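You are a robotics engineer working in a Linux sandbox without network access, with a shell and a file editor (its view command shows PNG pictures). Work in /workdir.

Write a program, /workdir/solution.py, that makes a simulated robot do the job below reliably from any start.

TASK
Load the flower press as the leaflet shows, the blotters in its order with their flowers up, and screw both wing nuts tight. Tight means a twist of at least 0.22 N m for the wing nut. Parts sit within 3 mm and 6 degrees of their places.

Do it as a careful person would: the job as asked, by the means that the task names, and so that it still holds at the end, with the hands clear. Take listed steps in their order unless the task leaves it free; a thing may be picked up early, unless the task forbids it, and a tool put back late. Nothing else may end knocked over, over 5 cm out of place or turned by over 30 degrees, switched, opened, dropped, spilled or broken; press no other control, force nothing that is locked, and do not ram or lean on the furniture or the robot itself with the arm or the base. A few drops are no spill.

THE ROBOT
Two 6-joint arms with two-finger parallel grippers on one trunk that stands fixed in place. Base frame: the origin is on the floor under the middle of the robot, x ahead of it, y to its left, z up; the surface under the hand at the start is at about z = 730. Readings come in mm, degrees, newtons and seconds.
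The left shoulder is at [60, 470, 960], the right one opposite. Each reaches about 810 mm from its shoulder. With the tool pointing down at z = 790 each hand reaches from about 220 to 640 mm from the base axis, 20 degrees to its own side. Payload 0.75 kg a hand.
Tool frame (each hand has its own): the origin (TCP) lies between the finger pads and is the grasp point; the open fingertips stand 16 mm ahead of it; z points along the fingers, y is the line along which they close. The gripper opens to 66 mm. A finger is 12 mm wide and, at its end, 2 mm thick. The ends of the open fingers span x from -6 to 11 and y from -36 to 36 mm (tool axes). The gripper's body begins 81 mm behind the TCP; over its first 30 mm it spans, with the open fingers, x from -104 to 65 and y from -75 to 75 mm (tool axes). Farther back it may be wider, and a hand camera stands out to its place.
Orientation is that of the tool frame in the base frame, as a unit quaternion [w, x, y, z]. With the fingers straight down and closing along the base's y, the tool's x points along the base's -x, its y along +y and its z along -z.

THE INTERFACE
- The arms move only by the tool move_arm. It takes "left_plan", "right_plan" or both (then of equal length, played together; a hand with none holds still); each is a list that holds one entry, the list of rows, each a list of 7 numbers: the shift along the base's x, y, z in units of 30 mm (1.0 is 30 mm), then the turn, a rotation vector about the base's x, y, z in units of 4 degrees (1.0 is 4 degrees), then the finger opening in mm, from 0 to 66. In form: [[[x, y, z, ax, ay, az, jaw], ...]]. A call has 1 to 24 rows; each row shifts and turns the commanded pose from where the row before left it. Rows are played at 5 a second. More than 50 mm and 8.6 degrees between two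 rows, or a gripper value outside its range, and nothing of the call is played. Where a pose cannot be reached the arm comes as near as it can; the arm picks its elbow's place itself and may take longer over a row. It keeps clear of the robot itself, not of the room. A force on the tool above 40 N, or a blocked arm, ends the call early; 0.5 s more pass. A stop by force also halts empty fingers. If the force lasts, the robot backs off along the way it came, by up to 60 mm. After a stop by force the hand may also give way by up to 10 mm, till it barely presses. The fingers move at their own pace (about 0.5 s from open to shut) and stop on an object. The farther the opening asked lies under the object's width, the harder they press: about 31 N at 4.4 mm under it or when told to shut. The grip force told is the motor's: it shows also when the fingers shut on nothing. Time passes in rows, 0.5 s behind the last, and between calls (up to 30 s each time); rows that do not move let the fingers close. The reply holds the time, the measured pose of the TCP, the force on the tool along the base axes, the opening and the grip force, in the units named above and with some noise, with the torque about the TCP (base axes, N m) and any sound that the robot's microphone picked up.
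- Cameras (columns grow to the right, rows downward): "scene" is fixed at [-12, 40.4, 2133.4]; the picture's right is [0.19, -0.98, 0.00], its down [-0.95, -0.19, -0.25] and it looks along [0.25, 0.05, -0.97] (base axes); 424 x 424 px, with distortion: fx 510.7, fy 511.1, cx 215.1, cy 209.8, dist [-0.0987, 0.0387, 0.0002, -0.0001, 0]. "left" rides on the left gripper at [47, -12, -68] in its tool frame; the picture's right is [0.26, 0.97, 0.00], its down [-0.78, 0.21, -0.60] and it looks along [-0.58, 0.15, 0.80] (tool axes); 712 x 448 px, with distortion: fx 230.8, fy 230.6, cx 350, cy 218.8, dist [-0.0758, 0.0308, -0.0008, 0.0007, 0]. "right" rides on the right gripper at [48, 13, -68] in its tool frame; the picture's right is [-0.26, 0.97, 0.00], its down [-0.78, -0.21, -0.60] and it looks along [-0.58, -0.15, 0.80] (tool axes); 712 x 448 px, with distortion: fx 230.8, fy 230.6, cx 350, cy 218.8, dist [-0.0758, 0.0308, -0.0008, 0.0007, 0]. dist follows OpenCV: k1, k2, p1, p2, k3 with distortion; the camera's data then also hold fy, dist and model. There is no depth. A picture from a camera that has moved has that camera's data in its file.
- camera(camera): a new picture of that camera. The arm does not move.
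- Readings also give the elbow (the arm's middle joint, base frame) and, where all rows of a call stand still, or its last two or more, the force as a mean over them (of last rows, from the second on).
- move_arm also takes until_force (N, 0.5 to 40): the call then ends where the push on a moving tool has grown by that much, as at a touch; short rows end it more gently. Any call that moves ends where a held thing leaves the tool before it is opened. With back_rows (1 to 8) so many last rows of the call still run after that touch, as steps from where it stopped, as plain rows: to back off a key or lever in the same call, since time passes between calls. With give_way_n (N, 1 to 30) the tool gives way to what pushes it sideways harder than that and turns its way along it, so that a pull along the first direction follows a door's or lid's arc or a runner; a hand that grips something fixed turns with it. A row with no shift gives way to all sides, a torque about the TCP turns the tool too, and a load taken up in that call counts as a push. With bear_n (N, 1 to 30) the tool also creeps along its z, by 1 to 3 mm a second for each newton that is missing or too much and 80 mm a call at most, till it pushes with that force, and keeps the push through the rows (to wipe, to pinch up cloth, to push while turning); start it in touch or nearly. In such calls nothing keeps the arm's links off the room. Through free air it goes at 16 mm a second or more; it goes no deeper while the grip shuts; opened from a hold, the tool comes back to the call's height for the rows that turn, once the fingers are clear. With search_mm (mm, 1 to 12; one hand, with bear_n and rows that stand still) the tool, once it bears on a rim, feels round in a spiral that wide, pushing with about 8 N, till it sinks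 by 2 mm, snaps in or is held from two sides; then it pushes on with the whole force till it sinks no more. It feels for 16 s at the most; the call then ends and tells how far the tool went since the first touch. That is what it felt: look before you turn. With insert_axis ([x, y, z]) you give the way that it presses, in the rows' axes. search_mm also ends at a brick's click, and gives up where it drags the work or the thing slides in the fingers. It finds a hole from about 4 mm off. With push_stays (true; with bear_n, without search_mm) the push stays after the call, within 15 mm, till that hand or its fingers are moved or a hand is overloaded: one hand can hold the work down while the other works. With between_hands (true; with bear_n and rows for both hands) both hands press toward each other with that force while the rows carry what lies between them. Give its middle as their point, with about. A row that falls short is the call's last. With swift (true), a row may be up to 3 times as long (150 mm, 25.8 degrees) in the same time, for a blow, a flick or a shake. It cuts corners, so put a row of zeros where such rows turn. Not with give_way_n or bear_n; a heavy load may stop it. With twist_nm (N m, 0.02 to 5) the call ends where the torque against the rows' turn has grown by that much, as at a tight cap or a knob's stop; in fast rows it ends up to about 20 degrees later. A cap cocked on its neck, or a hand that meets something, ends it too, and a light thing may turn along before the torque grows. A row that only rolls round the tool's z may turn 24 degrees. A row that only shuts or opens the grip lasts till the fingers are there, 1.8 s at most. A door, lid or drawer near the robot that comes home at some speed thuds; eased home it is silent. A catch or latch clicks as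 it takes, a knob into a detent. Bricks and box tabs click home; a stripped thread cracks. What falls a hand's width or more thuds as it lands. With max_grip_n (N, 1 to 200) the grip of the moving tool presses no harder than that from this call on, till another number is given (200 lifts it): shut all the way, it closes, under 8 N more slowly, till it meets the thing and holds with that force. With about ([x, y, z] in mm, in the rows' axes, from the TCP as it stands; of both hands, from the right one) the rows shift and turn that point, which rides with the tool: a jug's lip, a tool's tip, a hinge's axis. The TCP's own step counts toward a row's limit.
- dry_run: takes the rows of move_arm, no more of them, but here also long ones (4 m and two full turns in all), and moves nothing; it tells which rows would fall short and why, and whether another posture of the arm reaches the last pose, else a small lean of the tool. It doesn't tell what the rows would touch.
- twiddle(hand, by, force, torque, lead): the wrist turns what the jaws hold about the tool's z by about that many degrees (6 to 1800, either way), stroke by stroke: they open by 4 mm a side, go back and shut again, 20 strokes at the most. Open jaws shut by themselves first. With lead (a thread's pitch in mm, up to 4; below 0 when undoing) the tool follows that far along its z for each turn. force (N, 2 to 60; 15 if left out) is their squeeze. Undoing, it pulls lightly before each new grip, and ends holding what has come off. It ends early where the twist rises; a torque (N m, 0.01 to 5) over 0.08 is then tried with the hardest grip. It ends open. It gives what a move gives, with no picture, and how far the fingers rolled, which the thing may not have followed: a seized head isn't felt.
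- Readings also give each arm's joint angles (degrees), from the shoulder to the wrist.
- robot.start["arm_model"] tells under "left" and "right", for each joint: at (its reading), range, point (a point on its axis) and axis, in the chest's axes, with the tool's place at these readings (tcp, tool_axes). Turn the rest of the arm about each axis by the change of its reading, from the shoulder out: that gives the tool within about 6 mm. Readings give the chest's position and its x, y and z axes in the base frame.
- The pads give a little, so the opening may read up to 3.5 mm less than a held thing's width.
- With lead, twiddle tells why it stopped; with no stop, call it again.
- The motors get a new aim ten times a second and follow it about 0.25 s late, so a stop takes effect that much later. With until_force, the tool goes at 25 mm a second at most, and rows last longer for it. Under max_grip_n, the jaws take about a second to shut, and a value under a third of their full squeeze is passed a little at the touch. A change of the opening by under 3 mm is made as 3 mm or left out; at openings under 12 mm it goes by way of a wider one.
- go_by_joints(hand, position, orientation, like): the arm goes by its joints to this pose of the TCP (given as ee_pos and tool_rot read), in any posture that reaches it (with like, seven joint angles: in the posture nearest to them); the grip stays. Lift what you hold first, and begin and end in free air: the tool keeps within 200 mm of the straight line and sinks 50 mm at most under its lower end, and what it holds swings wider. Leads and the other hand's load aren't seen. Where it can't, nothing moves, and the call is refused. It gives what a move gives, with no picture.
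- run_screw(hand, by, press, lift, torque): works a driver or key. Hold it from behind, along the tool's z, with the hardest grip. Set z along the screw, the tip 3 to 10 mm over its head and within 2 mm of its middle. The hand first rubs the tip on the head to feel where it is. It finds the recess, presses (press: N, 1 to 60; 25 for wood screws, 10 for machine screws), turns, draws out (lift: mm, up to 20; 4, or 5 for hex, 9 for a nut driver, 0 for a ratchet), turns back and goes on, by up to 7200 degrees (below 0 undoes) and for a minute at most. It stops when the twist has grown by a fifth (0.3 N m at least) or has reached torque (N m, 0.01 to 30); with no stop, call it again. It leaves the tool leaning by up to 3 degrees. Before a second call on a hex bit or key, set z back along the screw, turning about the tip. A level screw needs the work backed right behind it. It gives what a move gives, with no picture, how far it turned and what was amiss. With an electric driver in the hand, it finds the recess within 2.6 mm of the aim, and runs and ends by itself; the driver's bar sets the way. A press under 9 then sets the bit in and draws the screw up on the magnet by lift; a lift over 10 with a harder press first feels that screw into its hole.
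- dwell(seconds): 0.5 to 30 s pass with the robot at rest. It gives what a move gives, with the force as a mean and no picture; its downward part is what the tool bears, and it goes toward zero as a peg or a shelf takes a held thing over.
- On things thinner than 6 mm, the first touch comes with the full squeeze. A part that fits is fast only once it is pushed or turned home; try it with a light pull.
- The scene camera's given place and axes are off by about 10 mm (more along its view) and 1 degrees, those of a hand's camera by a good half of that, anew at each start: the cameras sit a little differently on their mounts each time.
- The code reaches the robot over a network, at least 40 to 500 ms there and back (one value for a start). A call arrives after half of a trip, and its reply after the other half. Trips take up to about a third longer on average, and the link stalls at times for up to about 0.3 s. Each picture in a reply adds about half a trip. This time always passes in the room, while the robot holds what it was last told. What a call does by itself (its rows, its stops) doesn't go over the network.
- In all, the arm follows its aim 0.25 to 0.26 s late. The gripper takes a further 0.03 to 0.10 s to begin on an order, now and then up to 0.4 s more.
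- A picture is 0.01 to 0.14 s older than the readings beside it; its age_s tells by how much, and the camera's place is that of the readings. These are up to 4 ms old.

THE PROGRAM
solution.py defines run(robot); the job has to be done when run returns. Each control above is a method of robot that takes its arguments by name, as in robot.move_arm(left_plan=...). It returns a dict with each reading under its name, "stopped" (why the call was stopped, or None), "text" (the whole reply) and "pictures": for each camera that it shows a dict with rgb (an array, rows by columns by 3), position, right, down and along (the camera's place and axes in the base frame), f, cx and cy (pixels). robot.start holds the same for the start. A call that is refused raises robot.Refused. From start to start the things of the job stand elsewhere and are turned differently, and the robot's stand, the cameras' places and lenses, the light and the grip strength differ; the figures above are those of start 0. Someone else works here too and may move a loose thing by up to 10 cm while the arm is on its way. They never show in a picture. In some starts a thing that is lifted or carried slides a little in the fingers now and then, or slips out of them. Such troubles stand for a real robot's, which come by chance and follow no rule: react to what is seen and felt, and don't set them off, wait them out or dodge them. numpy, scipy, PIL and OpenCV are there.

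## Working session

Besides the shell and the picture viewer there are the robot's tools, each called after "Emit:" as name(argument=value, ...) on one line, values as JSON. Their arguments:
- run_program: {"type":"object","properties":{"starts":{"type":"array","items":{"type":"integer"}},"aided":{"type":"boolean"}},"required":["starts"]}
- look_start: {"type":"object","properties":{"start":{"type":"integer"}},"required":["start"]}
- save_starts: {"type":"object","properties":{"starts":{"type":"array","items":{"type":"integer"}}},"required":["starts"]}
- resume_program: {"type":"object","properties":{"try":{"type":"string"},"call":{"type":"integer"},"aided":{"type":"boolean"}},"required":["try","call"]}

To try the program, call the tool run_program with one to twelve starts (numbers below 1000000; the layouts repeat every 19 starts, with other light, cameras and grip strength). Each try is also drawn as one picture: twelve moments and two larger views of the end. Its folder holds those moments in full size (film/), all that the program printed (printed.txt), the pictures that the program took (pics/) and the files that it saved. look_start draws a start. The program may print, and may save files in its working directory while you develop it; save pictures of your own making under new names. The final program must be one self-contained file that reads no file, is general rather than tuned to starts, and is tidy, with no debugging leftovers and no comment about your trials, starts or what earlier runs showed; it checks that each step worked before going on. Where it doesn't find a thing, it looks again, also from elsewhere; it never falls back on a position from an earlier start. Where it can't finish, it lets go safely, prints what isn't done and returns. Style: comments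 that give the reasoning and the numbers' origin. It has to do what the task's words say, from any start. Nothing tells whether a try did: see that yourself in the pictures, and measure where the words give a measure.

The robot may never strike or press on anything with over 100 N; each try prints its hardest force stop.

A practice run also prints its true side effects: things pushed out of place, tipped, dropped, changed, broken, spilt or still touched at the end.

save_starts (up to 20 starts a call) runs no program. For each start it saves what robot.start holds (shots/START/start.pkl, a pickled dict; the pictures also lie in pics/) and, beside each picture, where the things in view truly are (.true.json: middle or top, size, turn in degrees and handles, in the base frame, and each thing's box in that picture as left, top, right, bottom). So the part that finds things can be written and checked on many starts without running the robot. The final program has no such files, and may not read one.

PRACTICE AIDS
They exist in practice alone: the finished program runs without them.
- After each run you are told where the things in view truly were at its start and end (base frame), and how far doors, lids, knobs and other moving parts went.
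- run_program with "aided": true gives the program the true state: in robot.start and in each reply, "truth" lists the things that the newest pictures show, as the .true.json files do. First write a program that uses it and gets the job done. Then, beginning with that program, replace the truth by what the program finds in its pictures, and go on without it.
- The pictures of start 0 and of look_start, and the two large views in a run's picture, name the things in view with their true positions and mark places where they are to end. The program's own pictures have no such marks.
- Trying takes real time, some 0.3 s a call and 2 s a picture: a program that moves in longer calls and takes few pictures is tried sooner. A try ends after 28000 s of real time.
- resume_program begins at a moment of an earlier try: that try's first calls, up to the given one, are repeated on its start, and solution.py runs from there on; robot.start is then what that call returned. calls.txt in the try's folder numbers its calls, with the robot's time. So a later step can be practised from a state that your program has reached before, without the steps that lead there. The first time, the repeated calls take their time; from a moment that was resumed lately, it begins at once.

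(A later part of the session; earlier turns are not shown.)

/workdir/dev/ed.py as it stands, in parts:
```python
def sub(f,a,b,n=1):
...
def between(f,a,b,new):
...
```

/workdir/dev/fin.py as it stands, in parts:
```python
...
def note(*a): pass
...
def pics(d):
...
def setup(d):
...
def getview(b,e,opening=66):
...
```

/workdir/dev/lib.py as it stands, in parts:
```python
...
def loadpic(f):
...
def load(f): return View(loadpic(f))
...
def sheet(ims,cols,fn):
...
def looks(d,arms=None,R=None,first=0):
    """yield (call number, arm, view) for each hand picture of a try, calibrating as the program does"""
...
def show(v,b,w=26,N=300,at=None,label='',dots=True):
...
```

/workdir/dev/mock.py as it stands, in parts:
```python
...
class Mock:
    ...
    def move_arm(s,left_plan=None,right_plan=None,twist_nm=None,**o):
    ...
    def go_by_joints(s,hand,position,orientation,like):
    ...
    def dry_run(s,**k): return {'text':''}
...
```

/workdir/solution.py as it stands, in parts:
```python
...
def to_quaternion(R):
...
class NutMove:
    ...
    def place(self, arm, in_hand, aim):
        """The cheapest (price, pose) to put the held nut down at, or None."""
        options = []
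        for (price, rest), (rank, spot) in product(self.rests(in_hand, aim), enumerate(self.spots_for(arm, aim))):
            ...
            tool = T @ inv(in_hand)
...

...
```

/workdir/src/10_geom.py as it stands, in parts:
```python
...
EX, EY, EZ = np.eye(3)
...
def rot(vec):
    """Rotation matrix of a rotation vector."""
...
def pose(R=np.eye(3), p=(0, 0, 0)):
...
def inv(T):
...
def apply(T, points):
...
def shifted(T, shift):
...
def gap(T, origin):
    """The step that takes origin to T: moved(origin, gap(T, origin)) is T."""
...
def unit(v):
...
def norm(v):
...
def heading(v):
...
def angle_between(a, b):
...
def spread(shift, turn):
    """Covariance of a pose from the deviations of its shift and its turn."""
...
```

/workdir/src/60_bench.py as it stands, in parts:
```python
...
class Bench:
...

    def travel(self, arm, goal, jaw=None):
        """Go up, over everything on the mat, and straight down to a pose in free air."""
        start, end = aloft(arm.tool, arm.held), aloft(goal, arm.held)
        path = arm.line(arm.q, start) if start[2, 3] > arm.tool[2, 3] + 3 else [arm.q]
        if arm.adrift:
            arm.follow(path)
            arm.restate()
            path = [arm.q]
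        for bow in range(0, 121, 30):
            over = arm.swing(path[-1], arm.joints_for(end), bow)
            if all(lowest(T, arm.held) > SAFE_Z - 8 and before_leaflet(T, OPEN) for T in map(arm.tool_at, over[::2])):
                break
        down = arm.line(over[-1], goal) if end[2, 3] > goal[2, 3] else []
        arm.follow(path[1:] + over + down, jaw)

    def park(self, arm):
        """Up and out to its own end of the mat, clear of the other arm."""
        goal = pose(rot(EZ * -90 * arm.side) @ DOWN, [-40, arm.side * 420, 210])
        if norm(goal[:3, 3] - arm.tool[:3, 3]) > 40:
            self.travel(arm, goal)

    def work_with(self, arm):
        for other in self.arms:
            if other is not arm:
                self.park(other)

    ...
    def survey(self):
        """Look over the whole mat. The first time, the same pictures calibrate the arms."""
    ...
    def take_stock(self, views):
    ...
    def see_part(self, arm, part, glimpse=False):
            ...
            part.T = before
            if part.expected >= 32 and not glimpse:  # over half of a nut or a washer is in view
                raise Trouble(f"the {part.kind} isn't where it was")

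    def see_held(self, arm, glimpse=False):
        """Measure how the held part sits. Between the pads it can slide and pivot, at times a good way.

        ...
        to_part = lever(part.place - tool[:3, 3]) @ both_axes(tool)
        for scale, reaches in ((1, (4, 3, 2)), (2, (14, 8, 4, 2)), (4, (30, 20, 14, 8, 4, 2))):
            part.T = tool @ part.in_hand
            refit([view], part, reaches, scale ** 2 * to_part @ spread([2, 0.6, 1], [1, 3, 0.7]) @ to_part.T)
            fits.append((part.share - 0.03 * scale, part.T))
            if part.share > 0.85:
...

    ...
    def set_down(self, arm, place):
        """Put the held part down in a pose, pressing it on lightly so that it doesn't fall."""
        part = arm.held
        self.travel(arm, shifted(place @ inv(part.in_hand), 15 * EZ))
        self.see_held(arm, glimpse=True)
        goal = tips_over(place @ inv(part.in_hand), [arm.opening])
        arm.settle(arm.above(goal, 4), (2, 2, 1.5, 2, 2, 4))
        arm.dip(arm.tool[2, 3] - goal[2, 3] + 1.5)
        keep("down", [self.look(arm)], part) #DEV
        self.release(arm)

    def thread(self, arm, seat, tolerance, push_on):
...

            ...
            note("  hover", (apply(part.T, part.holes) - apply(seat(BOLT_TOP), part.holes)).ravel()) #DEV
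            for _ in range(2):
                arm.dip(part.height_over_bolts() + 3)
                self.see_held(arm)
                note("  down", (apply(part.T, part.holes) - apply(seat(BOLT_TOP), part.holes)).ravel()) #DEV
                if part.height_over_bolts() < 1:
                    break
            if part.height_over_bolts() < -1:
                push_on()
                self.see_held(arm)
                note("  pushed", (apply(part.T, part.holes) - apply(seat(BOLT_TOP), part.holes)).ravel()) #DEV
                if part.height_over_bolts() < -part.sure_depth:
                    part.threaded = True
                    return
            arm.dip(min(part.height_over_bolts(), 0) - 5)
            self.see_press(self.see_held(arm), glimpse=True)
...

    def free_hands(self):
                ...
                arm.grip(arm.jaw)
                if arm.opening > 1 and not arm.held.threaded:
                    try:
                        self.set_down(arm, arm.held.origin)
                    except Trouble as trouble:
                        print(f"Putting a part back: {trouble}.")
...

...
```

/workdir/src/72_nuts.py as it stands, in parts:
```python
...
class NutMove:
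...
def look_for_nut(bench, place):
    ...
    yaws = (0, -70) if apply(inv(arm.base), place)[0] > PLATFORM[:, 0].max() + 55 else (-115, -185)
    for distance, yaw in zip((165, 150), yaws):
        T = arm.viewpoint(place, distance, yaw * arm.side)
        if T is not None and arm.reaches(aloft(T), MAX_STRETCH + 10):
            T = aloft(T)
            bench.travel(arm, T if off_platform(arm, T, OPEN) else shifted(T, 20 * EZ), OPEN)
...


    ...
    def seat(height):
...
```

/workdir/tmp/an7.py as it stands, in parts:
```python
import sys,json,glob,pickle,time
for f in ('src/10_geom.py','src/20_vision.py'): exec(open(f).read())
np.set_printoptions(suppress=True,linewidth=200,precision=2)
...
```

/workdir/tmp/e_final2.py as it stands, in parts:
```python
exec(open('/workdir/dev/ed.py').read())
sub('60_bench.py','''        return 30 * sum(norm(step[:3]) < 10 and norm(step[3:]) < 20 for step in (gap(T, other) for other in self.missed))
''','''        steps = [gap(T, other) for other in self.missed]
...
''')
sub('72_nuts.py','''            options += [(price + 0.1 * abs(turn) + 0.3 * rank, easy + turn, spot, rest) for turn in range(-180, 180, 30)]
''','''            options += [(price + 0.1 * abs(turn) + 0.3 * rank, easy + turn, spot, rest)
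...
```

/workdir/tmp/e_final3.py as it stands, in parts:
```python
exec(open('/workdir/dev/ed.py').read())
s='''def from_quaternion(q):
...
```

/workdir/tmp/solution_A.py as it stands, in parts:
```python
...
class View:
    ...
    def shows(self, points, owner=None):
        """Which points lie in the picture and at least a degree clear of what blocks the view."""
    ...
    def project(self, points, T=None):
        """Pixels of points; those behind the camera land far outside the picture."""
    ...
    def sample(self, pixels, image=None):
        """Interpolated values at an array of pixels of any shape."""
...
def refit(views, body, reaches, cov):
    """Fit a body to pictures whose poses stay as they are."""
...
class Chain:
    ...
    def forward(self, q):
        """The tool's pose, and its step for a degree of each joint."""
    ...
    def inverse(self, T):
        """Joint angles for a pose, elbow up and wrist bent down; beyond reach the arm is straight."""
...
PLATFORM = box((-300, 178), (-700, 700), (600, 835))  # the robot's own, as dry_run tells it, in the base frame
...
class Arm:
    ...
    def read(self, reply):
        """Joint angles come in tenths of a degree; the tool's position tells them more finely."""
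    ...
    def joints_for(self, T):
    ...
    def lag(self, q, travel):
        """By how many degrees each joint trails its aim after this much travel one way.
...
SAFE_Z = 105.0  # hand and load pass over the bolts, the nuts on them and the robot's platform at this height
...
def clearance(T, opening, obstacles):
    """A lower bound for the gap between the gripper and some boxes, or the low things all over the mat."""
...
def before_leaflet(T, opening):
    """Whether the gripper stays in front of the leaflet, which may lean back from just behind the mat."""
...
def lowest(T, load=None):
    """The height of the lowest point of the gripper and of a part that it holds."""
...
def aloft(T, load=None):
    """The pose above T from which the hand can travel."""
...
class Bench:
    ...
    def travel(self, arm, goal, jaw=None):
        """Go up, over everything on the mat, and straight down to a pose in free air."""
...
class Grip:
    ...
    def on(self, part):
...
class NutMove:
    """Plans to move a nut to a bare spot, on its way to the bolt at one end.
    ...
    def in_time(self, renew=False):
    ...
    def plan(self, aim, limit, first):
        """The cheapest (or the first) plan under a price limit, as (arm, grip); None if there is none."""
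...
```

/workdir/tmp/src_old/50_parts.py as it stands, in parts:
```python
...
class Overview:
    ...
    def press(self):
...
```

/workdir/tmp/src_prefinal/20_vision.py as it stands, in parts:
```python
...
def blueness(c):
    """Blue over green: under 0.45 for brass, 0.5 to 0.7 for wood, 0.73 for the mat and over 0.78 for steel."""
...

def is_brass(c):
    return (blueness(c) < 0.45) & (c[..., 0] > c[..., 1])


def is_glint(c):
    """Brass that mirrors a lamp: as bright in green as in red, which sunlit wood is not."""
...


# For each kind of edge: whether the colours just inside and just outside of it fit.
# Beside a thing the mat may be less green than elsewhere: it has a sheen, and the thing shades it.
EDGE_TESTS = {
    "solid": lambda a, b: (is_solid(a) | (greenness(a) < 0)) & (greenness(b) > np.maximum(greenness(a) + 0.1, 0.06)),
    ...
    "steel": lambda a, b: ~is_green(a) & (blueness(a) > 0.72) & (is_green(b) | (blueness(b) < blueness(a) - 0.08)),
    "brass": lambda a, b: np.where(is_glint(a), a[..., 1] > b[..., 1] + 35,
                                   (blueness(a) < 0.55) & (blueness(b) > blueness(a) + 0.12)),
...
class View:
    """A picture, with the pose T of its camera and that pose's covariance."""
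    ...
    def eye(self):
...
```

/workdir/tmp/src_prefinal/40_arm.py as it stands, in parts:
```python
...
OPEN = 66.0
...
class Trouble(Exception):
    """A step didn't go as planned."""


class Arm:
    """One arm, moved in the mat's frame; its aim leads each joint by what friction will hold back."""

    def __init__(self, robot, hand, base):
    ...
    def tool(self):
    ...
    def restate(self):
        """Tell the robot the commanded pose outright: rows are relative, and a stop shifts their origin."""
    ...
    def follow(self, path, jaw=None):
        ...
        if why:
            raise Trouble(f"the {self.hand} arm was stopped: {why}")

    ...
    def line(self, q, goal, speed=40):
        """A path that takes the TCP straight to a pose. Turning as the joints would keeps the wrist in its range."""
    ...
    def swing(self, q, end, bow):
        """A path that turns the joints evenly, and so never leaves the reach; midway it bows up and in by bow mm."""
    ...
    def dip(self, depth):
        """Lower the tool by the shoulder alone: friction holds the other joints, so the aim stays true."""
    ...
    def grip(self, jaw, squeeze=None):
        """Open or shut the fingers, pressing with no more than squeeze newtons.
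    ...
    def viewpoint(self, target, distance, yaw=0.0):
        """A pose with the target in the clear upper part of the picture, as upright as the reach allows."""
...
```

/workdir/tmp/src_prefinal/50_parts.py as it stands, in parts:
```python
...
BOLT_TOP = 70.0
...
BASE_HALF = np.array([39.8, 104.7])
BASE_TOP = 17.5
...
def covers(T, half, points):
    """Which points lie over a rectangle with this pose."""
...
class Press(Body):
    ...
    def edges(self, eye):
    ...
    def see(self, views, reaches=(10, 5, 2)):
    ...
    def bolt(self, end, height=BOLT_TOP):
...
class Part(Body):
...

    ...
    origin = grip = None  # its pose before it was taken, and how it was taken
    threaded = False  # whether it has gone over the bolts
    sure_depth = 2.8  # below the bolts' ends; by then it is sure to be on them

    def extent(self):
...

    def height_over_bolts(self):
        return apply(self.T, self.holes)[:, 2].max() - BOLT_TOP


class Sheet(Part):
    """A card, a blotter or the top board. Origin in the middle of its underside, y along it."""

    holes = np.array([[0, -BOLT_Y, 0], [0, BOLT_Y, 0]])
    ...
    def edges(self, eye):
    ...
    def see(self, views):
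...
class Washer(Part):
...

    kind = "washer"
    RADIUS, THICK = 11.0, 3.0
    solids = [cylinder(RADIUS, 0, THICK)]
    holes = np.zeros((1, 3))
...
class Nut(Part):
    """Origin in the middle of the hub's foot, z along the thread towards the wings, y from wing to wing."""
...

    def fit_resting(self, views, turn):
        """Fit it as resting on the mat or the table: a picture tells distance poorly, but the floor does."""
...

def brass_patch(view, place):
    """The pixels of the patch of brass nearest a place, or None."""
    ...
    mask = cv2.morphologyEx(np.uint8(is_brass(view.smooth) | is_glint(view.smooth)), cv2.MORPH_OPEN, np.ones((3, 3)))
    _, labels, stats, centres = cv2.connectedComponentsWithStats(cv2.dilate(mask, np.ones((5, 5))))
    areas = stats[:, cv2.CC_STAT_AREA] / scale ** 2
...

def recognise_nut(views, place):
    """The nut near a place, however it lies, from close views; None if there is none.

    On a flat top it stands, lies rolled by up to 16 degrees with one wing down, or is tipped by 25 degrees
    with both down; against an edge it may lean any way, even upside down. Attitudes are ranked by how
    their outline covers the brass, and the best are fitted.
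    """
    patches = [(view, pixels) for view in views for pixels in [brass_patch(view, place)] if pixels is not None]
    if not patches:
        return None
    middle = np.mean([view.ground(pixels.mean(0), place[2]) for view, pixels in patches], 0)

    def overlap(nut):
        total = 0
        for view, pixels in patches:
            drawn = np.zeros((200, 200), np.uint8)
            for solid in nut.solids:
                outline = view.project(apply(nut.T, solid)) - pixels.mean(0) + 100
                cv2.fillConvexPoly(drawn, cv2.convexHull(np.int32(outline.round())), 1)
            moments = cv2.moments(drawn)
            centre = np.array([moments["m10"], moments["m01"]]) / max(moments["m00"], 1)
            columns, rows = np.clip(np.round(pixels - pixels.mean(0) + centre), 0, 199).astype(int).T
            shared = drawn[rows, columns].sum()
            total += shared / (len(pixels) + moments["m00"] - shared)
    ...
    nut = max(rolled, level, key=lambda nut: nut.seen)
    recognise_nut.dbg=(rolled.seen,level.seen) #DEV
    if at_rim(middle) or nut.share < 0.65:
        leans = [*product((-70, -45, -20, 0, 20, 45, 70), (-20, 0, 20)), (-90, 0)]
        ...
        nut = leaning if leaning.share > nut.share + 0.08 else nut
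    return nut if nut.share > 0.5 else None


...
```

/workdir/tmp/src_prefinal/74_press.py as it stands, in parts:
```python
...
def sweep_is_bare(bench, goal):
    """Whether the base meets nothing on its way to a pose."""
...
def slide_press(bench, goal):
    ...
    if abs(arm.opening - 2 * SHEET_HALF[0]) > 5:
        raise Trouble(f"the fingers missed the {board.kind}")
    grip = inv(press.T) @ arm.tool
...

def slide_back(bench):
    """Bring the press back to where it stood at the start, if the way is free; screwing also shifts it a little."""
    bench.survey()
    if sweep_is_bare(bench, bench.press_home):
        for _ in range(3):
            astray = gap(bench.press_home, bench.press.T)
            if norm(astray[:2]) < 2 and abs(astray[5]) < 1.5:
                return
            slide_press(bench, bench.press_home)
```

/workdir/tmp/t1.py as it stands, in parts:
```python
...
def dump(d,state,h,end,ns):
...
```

View /workdir/tmp/a.png

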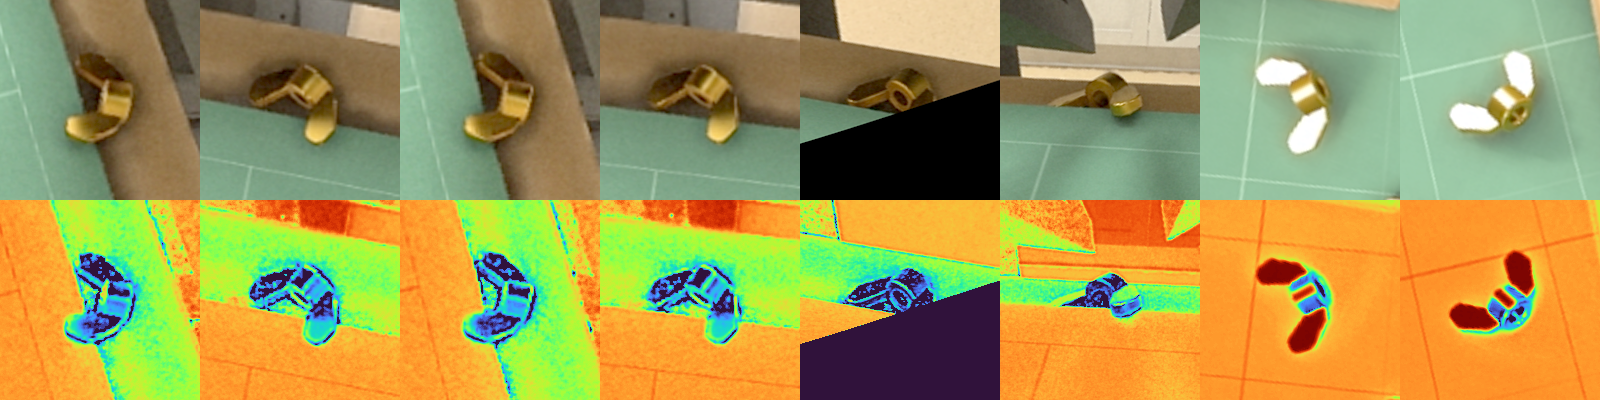

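```bash
cd /workdir; cat > tmp/e5.py <<'EOF'
exec(open('/workdir/dev/ed.py').read())
between('20_vision.py','def is_brass(c):','def is_glint','''def is_brass(c, bluest=0.45):
    return (blueness(c) < bluest) & (c[..., 0] > c[..., 1])


''')
sub('20_vision.py','''

# For each kind of edge''','''

def is_glare(c):
    """A wing that mirrors the lamp squarely overexposes all three colours."""
    return is_glint(c) | (c.min(-1) > 225)


# For each kind of edge''')
sub('20_vision.py','np.where(is_glint(a), a[..., 1]','np.where(is_glare(a), a[..., 1]')
between('50_parts.py','def brass_patch(view, place):','    _, labels, stats','''# Which pixels may belong to a nut. White paper passes for glare, and wood in deep shade is as yellow as 0.35.
BRASS_TESTS = (lambda c: is_brass(c) | is_glare(c), lambda c: is_brass(c, 0.3) | is_glare(c),
               lambda c: is_brass(c) | is_glint(c))


def brass_patch(view, place, test):
    """The pixels of the patch of brass nearest a place, or None."""
    scale = view.focal[0] / norm(place - view.eye)  # pixels a millimetre
    mask = cv2.morphologyEx(np.uint8(test(view.smooth)), cv2.MORPH_OPEN, np.ones((3, 3)))
''')
between('50_parts.py','def recognise_nut(views, place):','    middle = np.mean([view.ground','''def recognise_nut(views, place):
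    """The nut near a place, however it lies, from close views; None if there is none."""
    nuts, tried = [], []
    for test in BRASS_TESTS:
        patches = [(view, brass_patch(view, place, test)) for view in views]
        patches = [(view, pixels) for view, pixels in patches if pixels is not None]
        sizes = [len(pixels) for _, pixels in patches]
        if patches and sizes not in tried:
            tried.append(sizes)
            nuts.append(nut_in_patches(views, patches, place))
            if nuts[-1].share > 0.75:
                break
    return max((nut for nut in nuts if nut.share > 0.5), key=lambda nut: nut.share, default=None)


def nut_in_patches(views, patches, place):
    """The nut that best explains some patches of brass, each given as (view, pixels).

    On a flat top it stands, lies rolled by up to 16 degrees with one wing down, or is tipped by 25 degrees
    with both down; against an edge it may lean any way, even upside down. Attitudes are ranked by how
    their outline covers the brass, and the best are fitted.
    """
''')
sub('50_parts.py','    return nut if nut.share > 0.5 else None\n','    return nut\n')
sub('50_parts.py','    recognise_nut.dbg=(rolled.seen,level.seen) #DEV\n','')
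EOF
python3 tmp/e5.py; cat > tmp/n398c.py <<'EOF'
exec(open('/workdir/dev/fin.py').read())
out=pickle.load(open('/workdir/tmp/nv.pkl','rb'));ims=[];N={}
for g,(vs,p) in out.items():
    if len(vs)==2:
        t=time.time();n=N[g]=recognise_nut(vs,p);print(g,n and (n.place,n.T[2,:3],n.share),'%.1fs'%(time.time()-t))
        if n: ims+=[show(v,n,N=200) for v in vs]
nut=N[(839,841)]
for g in ((844,),(846,)):
    v=out[g][0][0];n2=Nut(nut.T);n2.see([v]);print(g,n2.share,n2.expected,n2.place-nut.place);ims.append(show(v,n2,N=200))
sheet(ims,6,'/workdir/tmp/a.png')
b=pickle.load(open('/workdir/tmp/b398.pkl','rb'));b.press.top=BASE_TOP+4*4+3*3.4+12;b.nuts={1:Nut(pose(np.eye(3),b.press.bolt(1,64)))};b.loose=[];b.nut_places=[]
E={e[0]:e for e in pics('038_start398')}
arm=b.arms[0];qq=lambda n:arm.chain.inverse(View(loadpic(E[n][2])).T@inv(arm.nominal_mount));arm.q=qq(805);print('q',arm.q,'q844',qq(844),'limits',arm.chain.limits.T,'offsets',arm.calibration.offsets)
paths=[]
def follow(path,jaw=None): paths.append(path)
arm.follow=follow;arm.adrift=False
for k in range(3):
    m=NutMove(b,nut,-1)
    for aim,limit in [("stand",45),("lay",35),("stand",80),("lay",120),("shift",120)]:
        m.in_time(renew=True);p=m.plan(aim,limit,aim!='stand')
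        if p: break
    a,g=p;T=g.on(nut);print(aim,a.hand,g.width,T[:3,2],T[:3,0],a.joints_for(T),a.joints_for(aloft(T)));b.missed.append(T)
    b.travel(a,aloft(T))
    if k==0:
      for q in paths[-1]:
        Tr=a.chain.forward(q+a.lag(q,np.zeros(6)))[0];print('  ',q,Tr[:3,3],'%.1f'%clearance(Tr,g.opening,[PLATFORM]),'%.1f'%clearance(Tr,66,[PLATFORM]))
      pickle.dump((arm.q,paths[-1],g.opening),open('/workdir/tmp/path398.pkl','wb'))
EOF
timeout 200 python3 tmp/n398c.py
```

```text
(730, 732) (array([-185.03,   66.33,   -2.19]), array([ 0.9 , -0.4 ,  0.19]), np.float64(0.6557377049180327)) 2.0s
(767, 769) (array([-184.35,   67.41,   -2.32]), array([ 0.86, -0.43,  0.29]), np.float64(0.6416666666666667)) 1.8s
(803, 805) (array([-184.68,   66.51,   -2.19]), array([ 0.91, -0.37,  0.19]), np.float64(0.7049180327868853)) 1.7s
(839, 841) (array([-184.73,   66.27,   -2.29]), array([ 0.89, -0.39,  0.25]), np.float64(0.7107438016528925)) 2.8s
(874, 876) (array([-66.24, -73.89,   9.98]), array([ 0.91, -0.  , -0.42]), np.float64(0.8739495798319328)) 0.5s
(844,) 0.5277777777777778 36 [ 0.59 -0.39 -0.  ]
(846,) 0.28846153846153844 52 [ 0.63 -0.15 -0.04]
q [  63.51    3.52  127.35    1.81   50.37 -122.68] q844 [  42.44   26.06  103.9    26.86   90.11 -135.84] limits [[-175. -104.    2. -175. -105. -175.]
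 [ 175.   70.  178.  175.  126.  175.]] offsets [ 0.39 -0.26 -0.45 -1.75 -0.64  1.69]
stand left 9.5 [-0.55  0.11 -0.83] [ 0.83  0.22 -0.52] [  46.77   35.58  108.88   22.38   66.65 -137.25] [  46.85   20.63  107.42   20.79   82.08 -131.42]
   [  62.94    4.1   126.67    2.46   51.46 -122.98] [192.13 196.2  864.63] 16.3 15.8
   [  61.41    5.68  124.84    4.21   54.37 -123.78] [194.76 197.47 864.15] 16.8 15.9
   [  59.19    7.95  122.19    6.73   58.59 -124.94] [198.22 198.83 864.07] 18.2 16.9
   [  56.56   10.65  119.04    9.73   63.59 -126.32] [202.05 199.68 864.98] 22.0 22.0
   [  53.8    13.5   115.73   12.88   68.86 -127.77] [206.16 199.72 867.12] 26.7 26.7
   [  51.17   16.2   112.59   15.87   73.86 -129.15] [210.48 199.07 870.3 ] 31.6 31.6
   [  48.95   18.47  109.94   18.39   78.08 -130.31] [214.7  198.14 873.81] 36.9 36.7
   [  47.42   20.05  108.11   20.14   80.99 -131.12] [218.   197.39 876.67] 41.3 40.8
   [  46.85   20.63  107.42   20.79   82.08 -131.42] [219.33 197.09 877.82] 43.0 42.5
stand left 9.5 [-0.3   0.17 -0.94] [-0.95 -0.18  0.27] [ 53.1   30.07 114.55  11.4   55.22  53.91] [ 53.19  15.08 111.65  10.03  72.88  57.09]
stand left 9.5 [-0.16  0.19 -0.97] [ 0.98  0.15 -0.14] [  58.02   27.43  118.02    4.32   50.04 -117.06] [  58.13   12.14  114.61    3.88   68.72 -116.09]
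```

View /workdir/tmp/a.png

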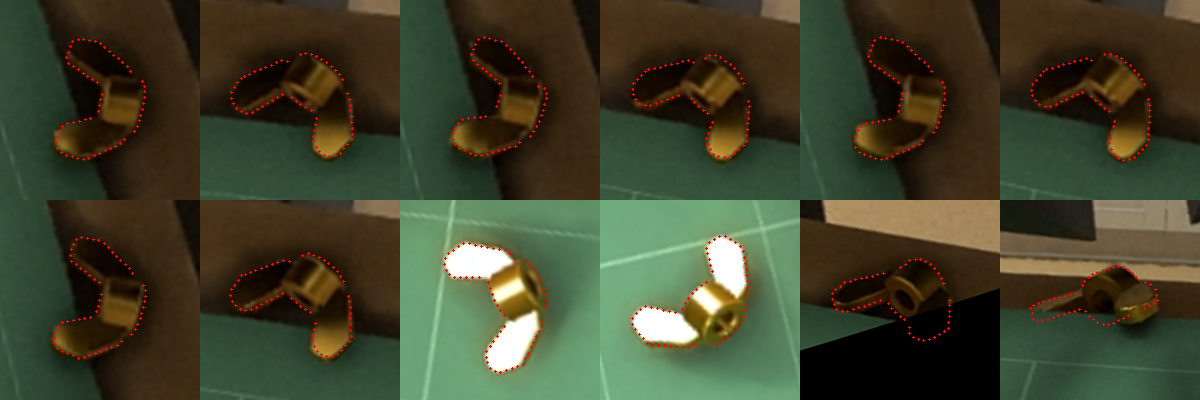

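```bash
cd /workdir; python3 - <<'EOF'
exec(open('/workdir/dev/lib.py').read())
import re
for d in sorted(glob.glob('runs/03[57]_start*')):
    if not os.path.exists(d+'/out.txt'): continue
    L=open(d+'/out.txt').read().split('\n');cur=None;res=[]
    for l in L:
        if '=====' in l: cur='W' if 'load_washer' in l else 'N' if 'start_nut' in l else None;acc=np.zeros(3)
        if not cur: continue
        v=[float(x) for x in re.findall(r'-?\d+\.\d*',l.split('[',1)[1].split(']')[0])] if '[' in l else None
        if ' at grip' in l: acc=np.zeros(3);first=True
        if '  held' in l: acc+=v[:3]
        if '  hover' in l and first: res.append('|%s s%.1f'%(cur,acc@[-.5,0,.86]));first=False
        if '  down' in l: res.append('%.1f'%v[2])
        if '  pushed' in l: res.append('p%.1f(%.1f)'%(v[2],np.hypot(v[0],v[1])))
    print(d[-7:],' '.join(res))
EOF
```

```text
tart116 
tart120 |W s-1.7 -2.8 p-6.5(1.0) |W s1.3 -2.6 p-7.0(0.7) |N s-0.6 -4.5 p-4.8(0.4) |N s-1.8 -2.4 p-4.5(4.8)
tart124 |W s-3.0 -4.1 p-4.8(0.3) |W s-2.3 2.0 0.9 -2.1 p-2.4(1.3) -2.8 p-3.6(2.3)
tart127 |W s1.2 -2.0 p-3.6(0.2) |W s-2.0 -4.0 p-4.0(2.7) |N s1.9 -2.1 p-4.7(1.3) |N s0.1 -1.3 p-5.5(1.4)
tart128 |W s0.9 -1.9 p-3.9(0.2) |W s-0.2 -3.7 p-3.6(1.5) |N s-0.1 -1.8 p-5.0(1.5) |N s0.2 -3.2 p-5.3(1.8)
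tart132 |W s-2.0 -3.7 p-3.8(1.6) |W s-0.3 -0.6 -0.5 -1.5 p-4.5(2.2) |N s-0.3 -3.3 p-4.8(0.5) |N s-1.7 -3.6 p-5.2(1.2)
tart116 |W s0.4 -3.1 p-3.9(1.2) |W s-1.0 -3.0 p-4.5(0.4) |N s-0.5 -4.0 p-5.1(0.5) |N s0.4 -4.7 p-5.3(0.6)
tart191 |W s-0.3 -4.1 p-4.5(0.8) |W s-2.5 -3.4 p-3.3(1.6) |N s-0.5 -3.5 p-5.0(0.6) |N s0.2 -3.1 p-5.3(0.1)
tart193 |W s-1.2 1.9 2.0 2.2 1.9 -4.7 p-4.8(1.5) |W s0.7 -2.9 p-5.2(0.2) |N s0.0 -3.6 p-5.1(0.7) |N s0.1 -3.5 p-5.7(0.6)
tart194 |W s0.1 -3.4 p-3.8(0.5) |W s-2.1 -5.5 p-5.8(1.4) |N s0.2 -1.3 p-5.5(1.6) |N s-0.7 -4.5 p-5.2(0.5)
tart195 |W s1.6 -3.7 p-3.9(0.1) |W s2.0 -5.1 p-5.3(0.9) |N s0.1 -1.4 p-5.1(1.2) |N s0.1 -0.9 -3.3 p-5.0(1.2)
tart197 |W s0.5 -3.3 p-3.7(0.5) |W s-0.3 -2.5 p-3.6(0.7) |N s0.3 -4.8 p-5.0(1.0) |N s2.3 -4.7 p-4.9(1.2)
tart198 |W s0.9 -2.3 p-6.6(0.7) |W s1.7 -2.1 p-4.9(0.6) |N s0.5 -4.9 p-5.1(0.1) |N s-0.6 -1.9 p-4.8(1.8)
tart199 |W s-1.6 -4.2 p-4.2(1.9) |W s-1.9 -4.2 p-4.3(0.7) |N s2.4 -5.7 p-5.7(1.1) |N s0.1 0.4 -1.1 -0.1 -0.5 0.6 -0.1 0.5 -4.5 p-5.5(1.5)
tart200 |W s-1.2 -2.6 p-4.3(1.9) |W s2.2 -1.5 p-4.5(0.3) |N s-0.3 -1.1 -0.9 -1.0 0.0 -1.1 -0.2 -3.6 p-5.1(1.0) |N s1.6 -2.6 p-5.6(1.3)
tart201 |W s1.6 -1.8 p-4.1(0.6) |W s0.8 -0.8 -4.7 p-4.9(1.1) |N s1.2 -3.5 p-4.8(2.1)
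tart202 |W s-0.7 -4.2 p-4.3(0.7) |W s0.7 -0.5 -0.3 -0.8 -1.2 p-1.5(1.4) -1.5 p-1.4(0.6) -1.6 p-1.5(1.3) -1.4 p-1.4(1.9) -2.0 p-4.5(2.5) |N s-0.3 -0.3 -2.2 p-4.4(1.6) |N s0.1 -2.6 p-5.2(1.0)
tart205 |W s2.1 -3.0 p-5.4(0.2) |W s0.0 -2.6 p-4.2(0.2) |N s0.0 -3.4 p-4.4(1.0) |N s-1.5 -0.4 -3.9 p-4.9(2.9)
```

```bash
cd /workdir; cat > tmp/e6.py <<'EOF'
exec(open('/workdir/dev/ed.py').read())
# held parts: distance known better than a picture tells it
sub('50_parts.py','''    threaded = False  # whether it has gone over the bolts
''','''    threaded = False  # whether it has gone over the bolts
    ranged = False  # whether, in the fingers, its distance from the camera is known better than its size tells it
''')
sub('50_parts.py','''    kind = "washer"
''','''    kind = "washer"
    ranged = True  # from the height that it lay at; a pixel of glare on its rim looks like 1.5 mm nearer
''')
sub('50_parts.py','''    def height_over_bolts(self):
        return apply(self.T, self.holes)[:, 2].max() - BOLT_TOP
''','''    def height_over_bolts(self):
        return apply(self.T, self.holes)[:, 2].max() - BOLT_TOP

    def fills_place(self, view):
        """Whether its colour shows all over its place, even if its edges don't."""
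        return False
''')
sub('50_parts.py','''    def fit_resting(self, views, turn):''','''    def fills_place(self, view):
        points = apply(self.T, [[0, side * y, z] for side in (-1, 1) for y, z in ((3, 4), (9, 7), (12, 12), (14, 16))])
        colours = view.sample(view.project(points[view.shows(points, self)]))
        return len(colours) > 3 and (is_brass(colours, 0.4) | is_glare(colours)).mean() > 0.7

    def fit_resting(self, views, turn):''')
sub('60_bench.py','''            if part.expected >= 32 and not glimpse:  # over half of a nut or a washer is in view
''','''            # With 32 samples, over half of a nut or a washer is in view. Deep shade may still drown its edges.
            if part.expected >= 32 and not glimpse and not part.fills_place(view):
''')
sub('60_bench.py','''        for scale, reaches in ((1, (4, 3, 2)), (2, (14, 8, 4, 2)), (4, (30, 20, 14, 8, 4, 2))):
            part.T = tool @ part.in_hand
            refit([view], part, reaches, scale ** 2 * to_part @ spread([2, 0.6, 1], [1, 3, 0.7]) @ to_part.T)
''','''        weight = np.linalg.inv(to_part @ spread([2, 0.6, 1], [1, 3, 0.7]) @ to_part.T)
        sight = np.r_[unit(part.place - view.eye), 0, 0, 0]
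        for scale, reaches in ((1, (4, 3, 2)), (2, (14, 8, 4, 2)), (4, (30, 20, 14, 8, 4, 2))):
            part.T = tool @ part.in_hand
            refit([view], part, reaches, np.linalg.inv(weight / scale ** 2 + part.ranged * 400 * np.outer(sight, sight)))
''')
between('60_bench.py','''            for _ in range(2):
                arm.dip(part.height_over_bolts() + 3)''','''            if part.height_over_bolts() < -1:''','''            for _ in range(2):
                arm.dip(part.height_over_bolts() + 3)
                view = self.see_held(arm)
                note("  down", (apply(part.T, part.holes) - apply(seat(BOLT_TOP), part.holes)).ravel()) #DEV
                if angle_between(part.T[:3, 2], EZ) > 20:
                    raise Trouble(f"the {part.kind} has tipped in the fingers")
                if part.height_over_bolts() < 1:
                    break
            else:
                if len(part.holes) == 1:  # it must be sitting on the bolt's end, and so be farther off than it looks
                    sight = part.place - view.eye
                    part.T = shifted(part.T, -part.height_over_bolts() * sight / sight[2])
                    part.in_hand, part.ranged = inv(arm.tool) @ part.T, True
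''')
sub('60_bench.py','''                if part.height_over_bolts() < -part.sure_depth:
''','''                if part.height_over_bolts() < -part.sure_depth and angle_between(part.T[:3, 2], EZ) < 25:
''')
sub('60_bench.py','''                if arm.opening > 1 and not arm.held.threaded:
                    try:
                        self.set_down(arm, arm.held.origin)
''','''                part = arm.held
                if arm.opening > 1 and not part.threaded:
                    # One that has tipped is put down with the hand as it was taken; the floor then rights it.
                    as_taken = part.origin @ part.grip.T @ part.in_hand
                    try:
                        self.set_down(arm, part.origin if norm(gap(as_taken, part.origin)[3:]) < 20 else as_taken)
''')
# travel
between('60_bench.py','    def travel(self, arm, goal, jaw=None):','    def park(','''    def travel(self, arm, goal, jaw=None):
        """Go to a pose in free air. If the robot finds the way too close to itself, go higher."""
        try:
            self.pass_over(arm, goal, jaw, 0)
        except OutOfReach:
            note("TROUBLE (mild) out of reach") #DEV
            self.pass_over(arm, goal, jaw, 50)

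    def pass_over(self, arm, goal, jaw, extra):
        """Go up, over everything on the mat with extra millimetres to spare, and straight down."""
        start, end = (aloft(T, arm.held) for T in (arm.tool, goal))
        start, end = (shifted(T, extra * EZ) if arm.reaches(shifted(T, extra * EZ)) else T for T in (start, end))
        path = arm.line(arm.q, start) if start[2, 3] > arm.tool[2, 3] + 3 else [arm.q]
        if arm.adrift:
            arm.follow(path)
            arm.restate()
            path = [arm.q]
        for bow in range(0, 121, 30):
            over = arm.swing(path[-1], arm.joints_for(end), bow)
            if all(lowest(T, arm.held) > SAFE_Z - 8 and before_leaflet(T, OPEN) for T in map(arm.tool_at, over[::2])):
                break
        down = arm.line(over[-1], goal) if end[2, 3] > goal[2, 3] else []
        arm.follow(path[1:] + over + down, jaw)

''')
sub('40_arm.py','''    """A step didn't go as planned."""
''','''    """A step didn't go as planned."""


class OutOfReach(Trouble):
    """The robot has cut a move short, to keep in its range or clear of itself."""
''')
sub('40_arm.py','''            raise Trouble(f"the {self.hand} arm was stopped: {why}")''','''            raise (OutOfReach if why == "out of reach" else Trouble)(f"the {self.hand} arm was stopped: {why}")''')
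# other sides on later looks
sub('72_nuts.py','''    for distance, yaw in zip((165, 150), yaws):
        T = arm.viewpoint(place, distance, yaw * arm.side)
''','''    for distance, yaw in zip((165, 150), yaws):
        # Glare and shade depend on the viewpoint, so later attempts differ.
        T = arm.viewpoint(place, distance + 20 * (bench.attempt // 3), (yaw + (0, 20, -20)[bench.attempt % 3]) * arm.side)
''')
between('74_press.py','def slide_back(bench):',None,'''def slide_back(bench):
    """Bring the press back to where it stood at the start; screwing also shifts it a little.

    All loose things are on its bolts by now, so the way that it came is still free.
    """
    bench.survey()
    for slides_left in (3, 2, 1, 0):
        astray = gap(bench.press_home, bench.press.T)
        slack = 1 if slides_left else 2
        if norm(astray[:2]) < 2 * slack and abs(astray[5]) < 1.5 * slack:
            return
        if slides_left:
            slide_press(bench, bench.press_home)
    raise Trouble("the press doesn't stay in its place")


''')
EOF
python3 tmp/e6.py; timeout 100 python3 tmp/w397.py; cat > tmp/s391.py <<'EOF'
exec(open('/workdir/dev/fin.py').read())
d='038_start391';b,P=setup(d);b.take_stock(b.first);b.press.top=BASE_TOP+4*4+3*3.4+12;b.press.T=pose(rot(EZ*-33),[-21,41,0]);b.nuts={1:1,-1:1}
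vs=[getview(b,e) for e in P[-8:]];b.take_stock(vs);print(b.press.T[:3,3],heading(b.press.T[:3,0]),b.press.share,b.press_home[:3,3],sweep_is_bare(b,b.press_home))
o=b.overview;im=np.uint8(np.clip(o.rgb[...,::-1],0,255));im2=im.copy();im2[o.taken>0]=(0,0,255);im2[covers(b.press_home,BASE_HALF+6,o.points)&~covers(b.press_home,BASE_HALF+4,o.points)]=255
cv2.imwrite('/workdir/tmp/b.png',np.hstack([im[60:420,220:720],im2[60:420,220:720]]))
b.travel=lambda *a,**k:(_ for _ in ()).throw(SystemExit('planned ok'));b.work_with=lambda a:0;slide_press(b,b.press_home)
EOF
timeout 100 python3 tmp/s391.py
```

```text
[ 2.7  0.  11.7]
396 True hole-bolt [-124.14  -37.24   39.7 ] inhand [ 2.   -0.15 11.33] tilt [0.01 0.02 1.  ] 0.90 39
   press [19.55 -0.07  0.11] 0.03645048561910906 46 46 [ 19.58 -76.06  70.13]
398 True hole-bolt [-45.59  -1.    38.25] inhand [ 1.99 -0.01 11.3 ] tilt [ 0.02 -0.01  1.  ] 0.79 38
400 True hole-bolt [-0.58  0.34  3.57] inhand [ 2.02 -0.45 11.38] tilt [0. 0. 1.] 0.71 38
405 True hole-bolt [ 1.41 -1.4   4.78] inhand [ 1.96 -0.09 11.3 ] tilt [-0.01  0.01  1.  ] 0.66 38
408 True hole-bolt [ 1.9  -2.36  1.23] inhand [ 2.03 -0.25 11.36] tilt [0.01 0.01 1.  ] 0.68 38
410 True hole-bolt [ 2.06 -2.72  0.88] inhand [ 2.12 -0.46 11.44] tilt [ 0.03 -0.01  1.  ] 0.76 38
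   press [19.46 -0.66  0.11] 0.013529104261514062 26 26 [ 19.47 -76.65  70.13]
412 True hole-bolt [ 4.09 -3.54  7.29] inhand [ 2.08  0.   11.35] tilt [ 0.07 -0.03  1.  ] 0.79 39
426 True hole-bolt [ 2.9  -1.78  2.47] inhand [ 2.04  0.09 11.31] tilt [ 0.06 -0.07  1.  ] 0.72 39
440 True hole-bolt [ 3.34 -2.12  0.78] inhand [ 2.08  0.06 11.34] tilt [ 0.08 -0.07  0.99] 0.79 39
442 True hole-bolt [ 3.84 -2.71  0.78] inhand [ 2.06  0.03 11.33] tilt [ 0.08 -0.07  0.99] 0.79 39
   press [19.49 -0.86  0.11] 0.012100026414311266 33 33 [ 19.5  -76.85  70.13]
444 True hole-bolt [ 5.93 -5.12 11.78] inhand [ 2.08  0.07 11.34] tilt [ 0.08 -0.06  0.99] 0.87 39
458 True hole-bolt [ 3.   -2.78  5.43] inhand [ 2.12  0.09 11.36] tilt [ 0.25 -0.23  0.94] 0.78 37
472 True hole-bolt [ 1.53 -2.91 -4.56] inhand [ 2.7  -1.47 11.93] tilt [ 0.6  -0.55  0.58] 0.59 34
474 True hole-bolt [ 2.52 -3.49 -0.71] inhand [ 2.61 -1.64 11.9 ] tilt [ 0.61 -0.55  0.58] 0.63 35
   press [19.34 -0.76  0.11] 0.004914714566329359 22 22 [ 19.34 -76.75  70.13]
488 True hole-bolt [ 9.96 -5.84  0.16] inhand [ 2.68 -1.44 11.92] tilt [ 0.56 -0.53  0.64] 0.60 35
503 True hole-bolt [ 7.32 -4.58 -7.61] inhand [ 2.82 -1.34 11.99] tilt [ 0.51 -0.5   0.7 ] 0.61 36
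504 True hole-bolt [ 7.45 -4.58 -7.61] inhand [ 2.85 -1.24 11.99] tilt [ 0.52 -0.49  0.7 ] 0.61 36
the washer isn't in the fingers as it was
508 True hole-bolt [ 8.2  -7.99 44.3 ] inhand [ 2.85 -1.24 11.99] tilt [ 0.51 -0.5   0.7 ] 0.00 35
[-20.89  40.31   0.1 ] -33.37936334770573 0.6797468354430379 [20.05  0.05  0.11] False
Traceback (most recent call last):
  File "/workdir/tmp/s391.py", line 6, in <module>
    b.travel=lambda *a,**k:(_ for _ in ()).throw(SystemExit('planned ok'));b.work_with=lambda a:0;slide_press(b,b.press_home)
                                                                                                  ~~~~~~~~~~~^^^^^^^^^^^^^^^^
  File "/workdir/src/74_press.py", line 15, in slide_press
    board, options = bench.layers[-1], []
                     ~~~~~~~~~~~~^^^^
IndexError: list index out of range
```

View /workdir/tmp/b.png

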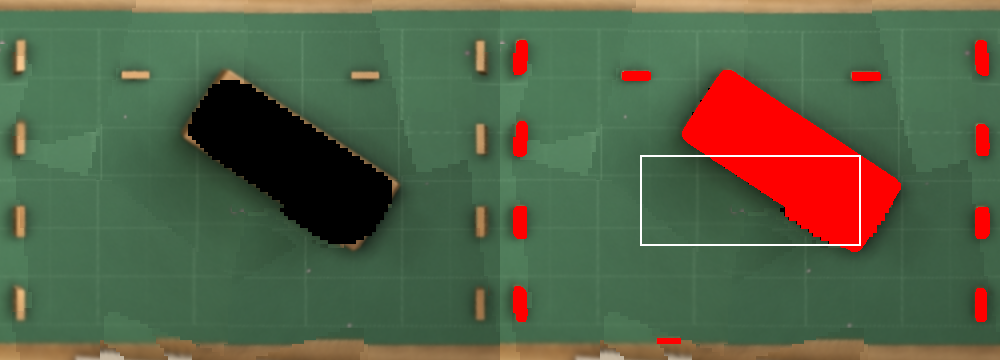

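```bash
cd /workdir; cat > tmp/e7.py <<'EOF'
exec(open('/workdir/dev/ed.py').read())
sub('74_press.py','board, options = bench.layers[-1], []','options = []')
sub('74_press.py','f"the fingers missed the {board.kind}"','"the fingers missed the top board"')
sub('60_bench.py','''            else:
                if len(part.holes) == 1:  # it must be sitting on the bolt's end, and so be farther off than it looks
                    sight = part.place - view.eye
                    part.T = shifted(part.T, -part.height_over_bolts() * sight / sight[2])
                    part.in_hand, part.ranged = inv(arm.tool) @ part.T, True
''','''            if len(part.holes) == 1 and part.height_over_bolts() > 0.3:
                # It must be sitting on the bolt's end, and so be farther from the camera than it looks.
                sight = part.place - view.eye
                part.T = shifted(part.T, -part.height_over_bolts() * sight / sight[2])
                part.in_hand, part.ranged = inv(arm.tool) @ part.T, True
''')
EOF
python3 tmp/e7.py; cat > tmp/g398.py <<'EOF'
exec(open('/workdir/dev/fin.py').read())
out=pickle.load(open('/workdir/tmp/nv.pkl','rb'))
b=pickle.load(open('/workdir/tmp/b398.pkl','rb'));b.press.top=BASE_TOP+4*4+3*3.4+12;b.nuts={1:Nut(pose(np.eye(3),b.press.bolt(1,64)))};b.loose=[];b.nut_places=[]
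E={e[0]:e for e in pics('038_start398')}
arm=b.arms[0];qq=lambda n:arm.chain.inverse(View(loadpic(E[n][2])).T@inv(arm.nominal_mount));arm.q=qq(805);arm.adrift=False
vs,p=out[(839,841)];new=recognise_nut(vs,p);BRASS_TESTS=BRASS_TESTS[2:];old=recognise_nut(vs,p);plans=[]
T0=arm.chain.forward(arm.q+arm.lag(arm.q,np.zeros(6)))[0]
def send(rows,**k): plans.append([[float(x) for x in r] for r in rows])
arm.send=send
for nut in (old,new):
  b.missed=[]
  for k in range(4):
    m=NutMove(b,nut,-1)
    for aim,limit in [("stand",45),("lay",35),("stand",80),("lay",120),("shift",120)]:
        m.in_time(renew=True);p=m.plan(aim,limit,aim!='stand')
        if p: break
    a,g=p;T=g.on(nut);print(aim,a.hand,g.width,T[:3,2],a.joints_for(aloft(T)));b.missed.append(T)
    arm.command=T0;b.travel(a,aloft(T),g.opening)
like=np.zeros(7);like[arm.chain.used]=arm.q
open('/workdir/solution.py','w').write('''
def run(robot):
    robot.move_arm(right_plan=[[[0,-1.5,0,0,0,0,66]]*7])
    robot.go_by_joints(hand='left',position=%r,orientation=%r,like=%r)
    robot.go_by_joints(hand='left',position=%r,orientation=%r,like=%r)
    for rows in %r:
        print(len(rows),robot.dry_run(left_plan=[rows[:24]])['text'][:300])
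'''%((T0[:3,3]+[30,0,90]).tolist(),to_quaternion(T0[:3,:3]),like.tolist(),T0[:3,3].tolist(),to_quaternion(T0[:3,:3]),like.tolist(),plans))
pickle.dump((T0,plans),open('/workdir/tmp/p398.pkl','wb'))
EOF
(timeout 100 python3 tmp/s391.py > tmp/o1.txt 2>&1 &); timeout 200 python3 tmp/g398.py; cat tmp/o1.txt
```

```text
stand left 9.5 [-0.38  0.27 -0.88] [ 53.05  20.19 105.19   9.82  82.52  59.71]
stand left 9.5 [-0.71  0.07 -0.7 ] [  42.52   26.34  103.76   27.14   89.83 -135.56]
lay left 9.5 [-0.11  0.33 -0.94] [  61.72   15.5   110.08   -1.81   75.59 -109.91]
stand left 9.5 [-0.43  0.19 -0.88] [  51.15   18.47  107.52   14.29   80.34 -112.19]
stand left 9.5 [-0.55  0.11 -0.83] [  46.85   20.63  107.42   20.79   82.08 -131.42]
stand left 9.5 [-0.3   0.17 -0.94] [ 53.19  15.08 111.65  10.03  72.88  57.09]
stand left 9.5 [-0.16  0.19 -0.97] [  58.13   12.14  114.61    3.88   68.72 -116.09]
stand left 9.5 [-0.74 -0.11 -0.67] [  37.85   24.94  109.67   34.76   84.51 -152.14]
[-20.89  40.31   0.1 ] -33.37936334770573 0.6797468354430379 [20.05  0.05  0.11] False
planned ok
```

Emit:
run_program(starts=[398], aided=true)

```text
start 398: the program ran to its end; ended at 10 s after 11 calls; force stops 0; side effects: none; picture: runs/040_start398/film.png
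truly, at the start (base frame, mm): corrugated card middle [256.0, 410.0, 751.0], turned -90.0 degrees; white blotter middle [339.0, -150.0, 751.0], turned -90.0 degrees; corrugated card middle [422.0, 410.0, 751.0], turned -90.0 degrees; pink blotter middle [505.0, -150.0, 751.0], turned -90.0 degrees; corrugated card middle [256.0, -150.0, 751.0], turned -90.0 degrees; blue blotter middle [339.0, 410.0, 751.0], turned -90.0 degrees; corrugated card middle [505.0, 410.0, 751.0], turned -90.0 degrees; press top board middle [422.0, -150.0, 755.0], turned -90.0 degrees; washer middle [275.0, 245.0, 748.0], turned -90.0 degrees; washer middle [275.0, 15.0, 748.0], turned -90.0 degrees; wing nut middle [204.0, 192.0, 738.0], turned 64.0 degrees; wing nut middle [511.0, 252.0, 746.0], turned 130.0 degrees; press base middle [400.0, 130.0, 774.0], turned -90.0 degrees; green craft board middle [380.0, 130.0, 739.0], turned -90.0 degrees
truly, at the end (base frame, mm): corrugated card middle [256.0, 410.0, 751.0], turned -90.0 degrees; white blotter middle [339.0, -150.0, 751.0], turned -90.0 degrees; corrugated card middle [422.0, 410.0, 751.0], turned -90.0 degrees; pink blotter middle [505.0, -150.0, 751.0], turned -90.0 degrees; corrugated card middle [256.0, -150.0, 751.0], turned -90.0 degrees; blue blotter middle [339.0, 410.0, 751.0], turned -90.0 degrees; corrugated card middle [505.0, 410.0, 751.0], turned -90.0 degrees; press top board middle [422.0, -150.0, 755.0], turned -90.0 degrees; washer middle [275.0, 245.0, 748.0], turned -90.0 degrees; washer middle [275.0, 15.0, 748.0], turned -90.0 degrees; wing nut middle [511.0, 252.0, 746.0], turned 130.0 degrees; green craft board middle [380.0, 130.0, 739.0], turned -90.0 degrees; press base middle [400.0, 130.0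, 774.0], turned -90.0 degrees
38 every row is in reach
11 every row is in reach
6 every row is in reach
11 every row is in reach
9 every row is in reach
38 every row is in reach
5 every row is in reach
11 every row is in reach
```

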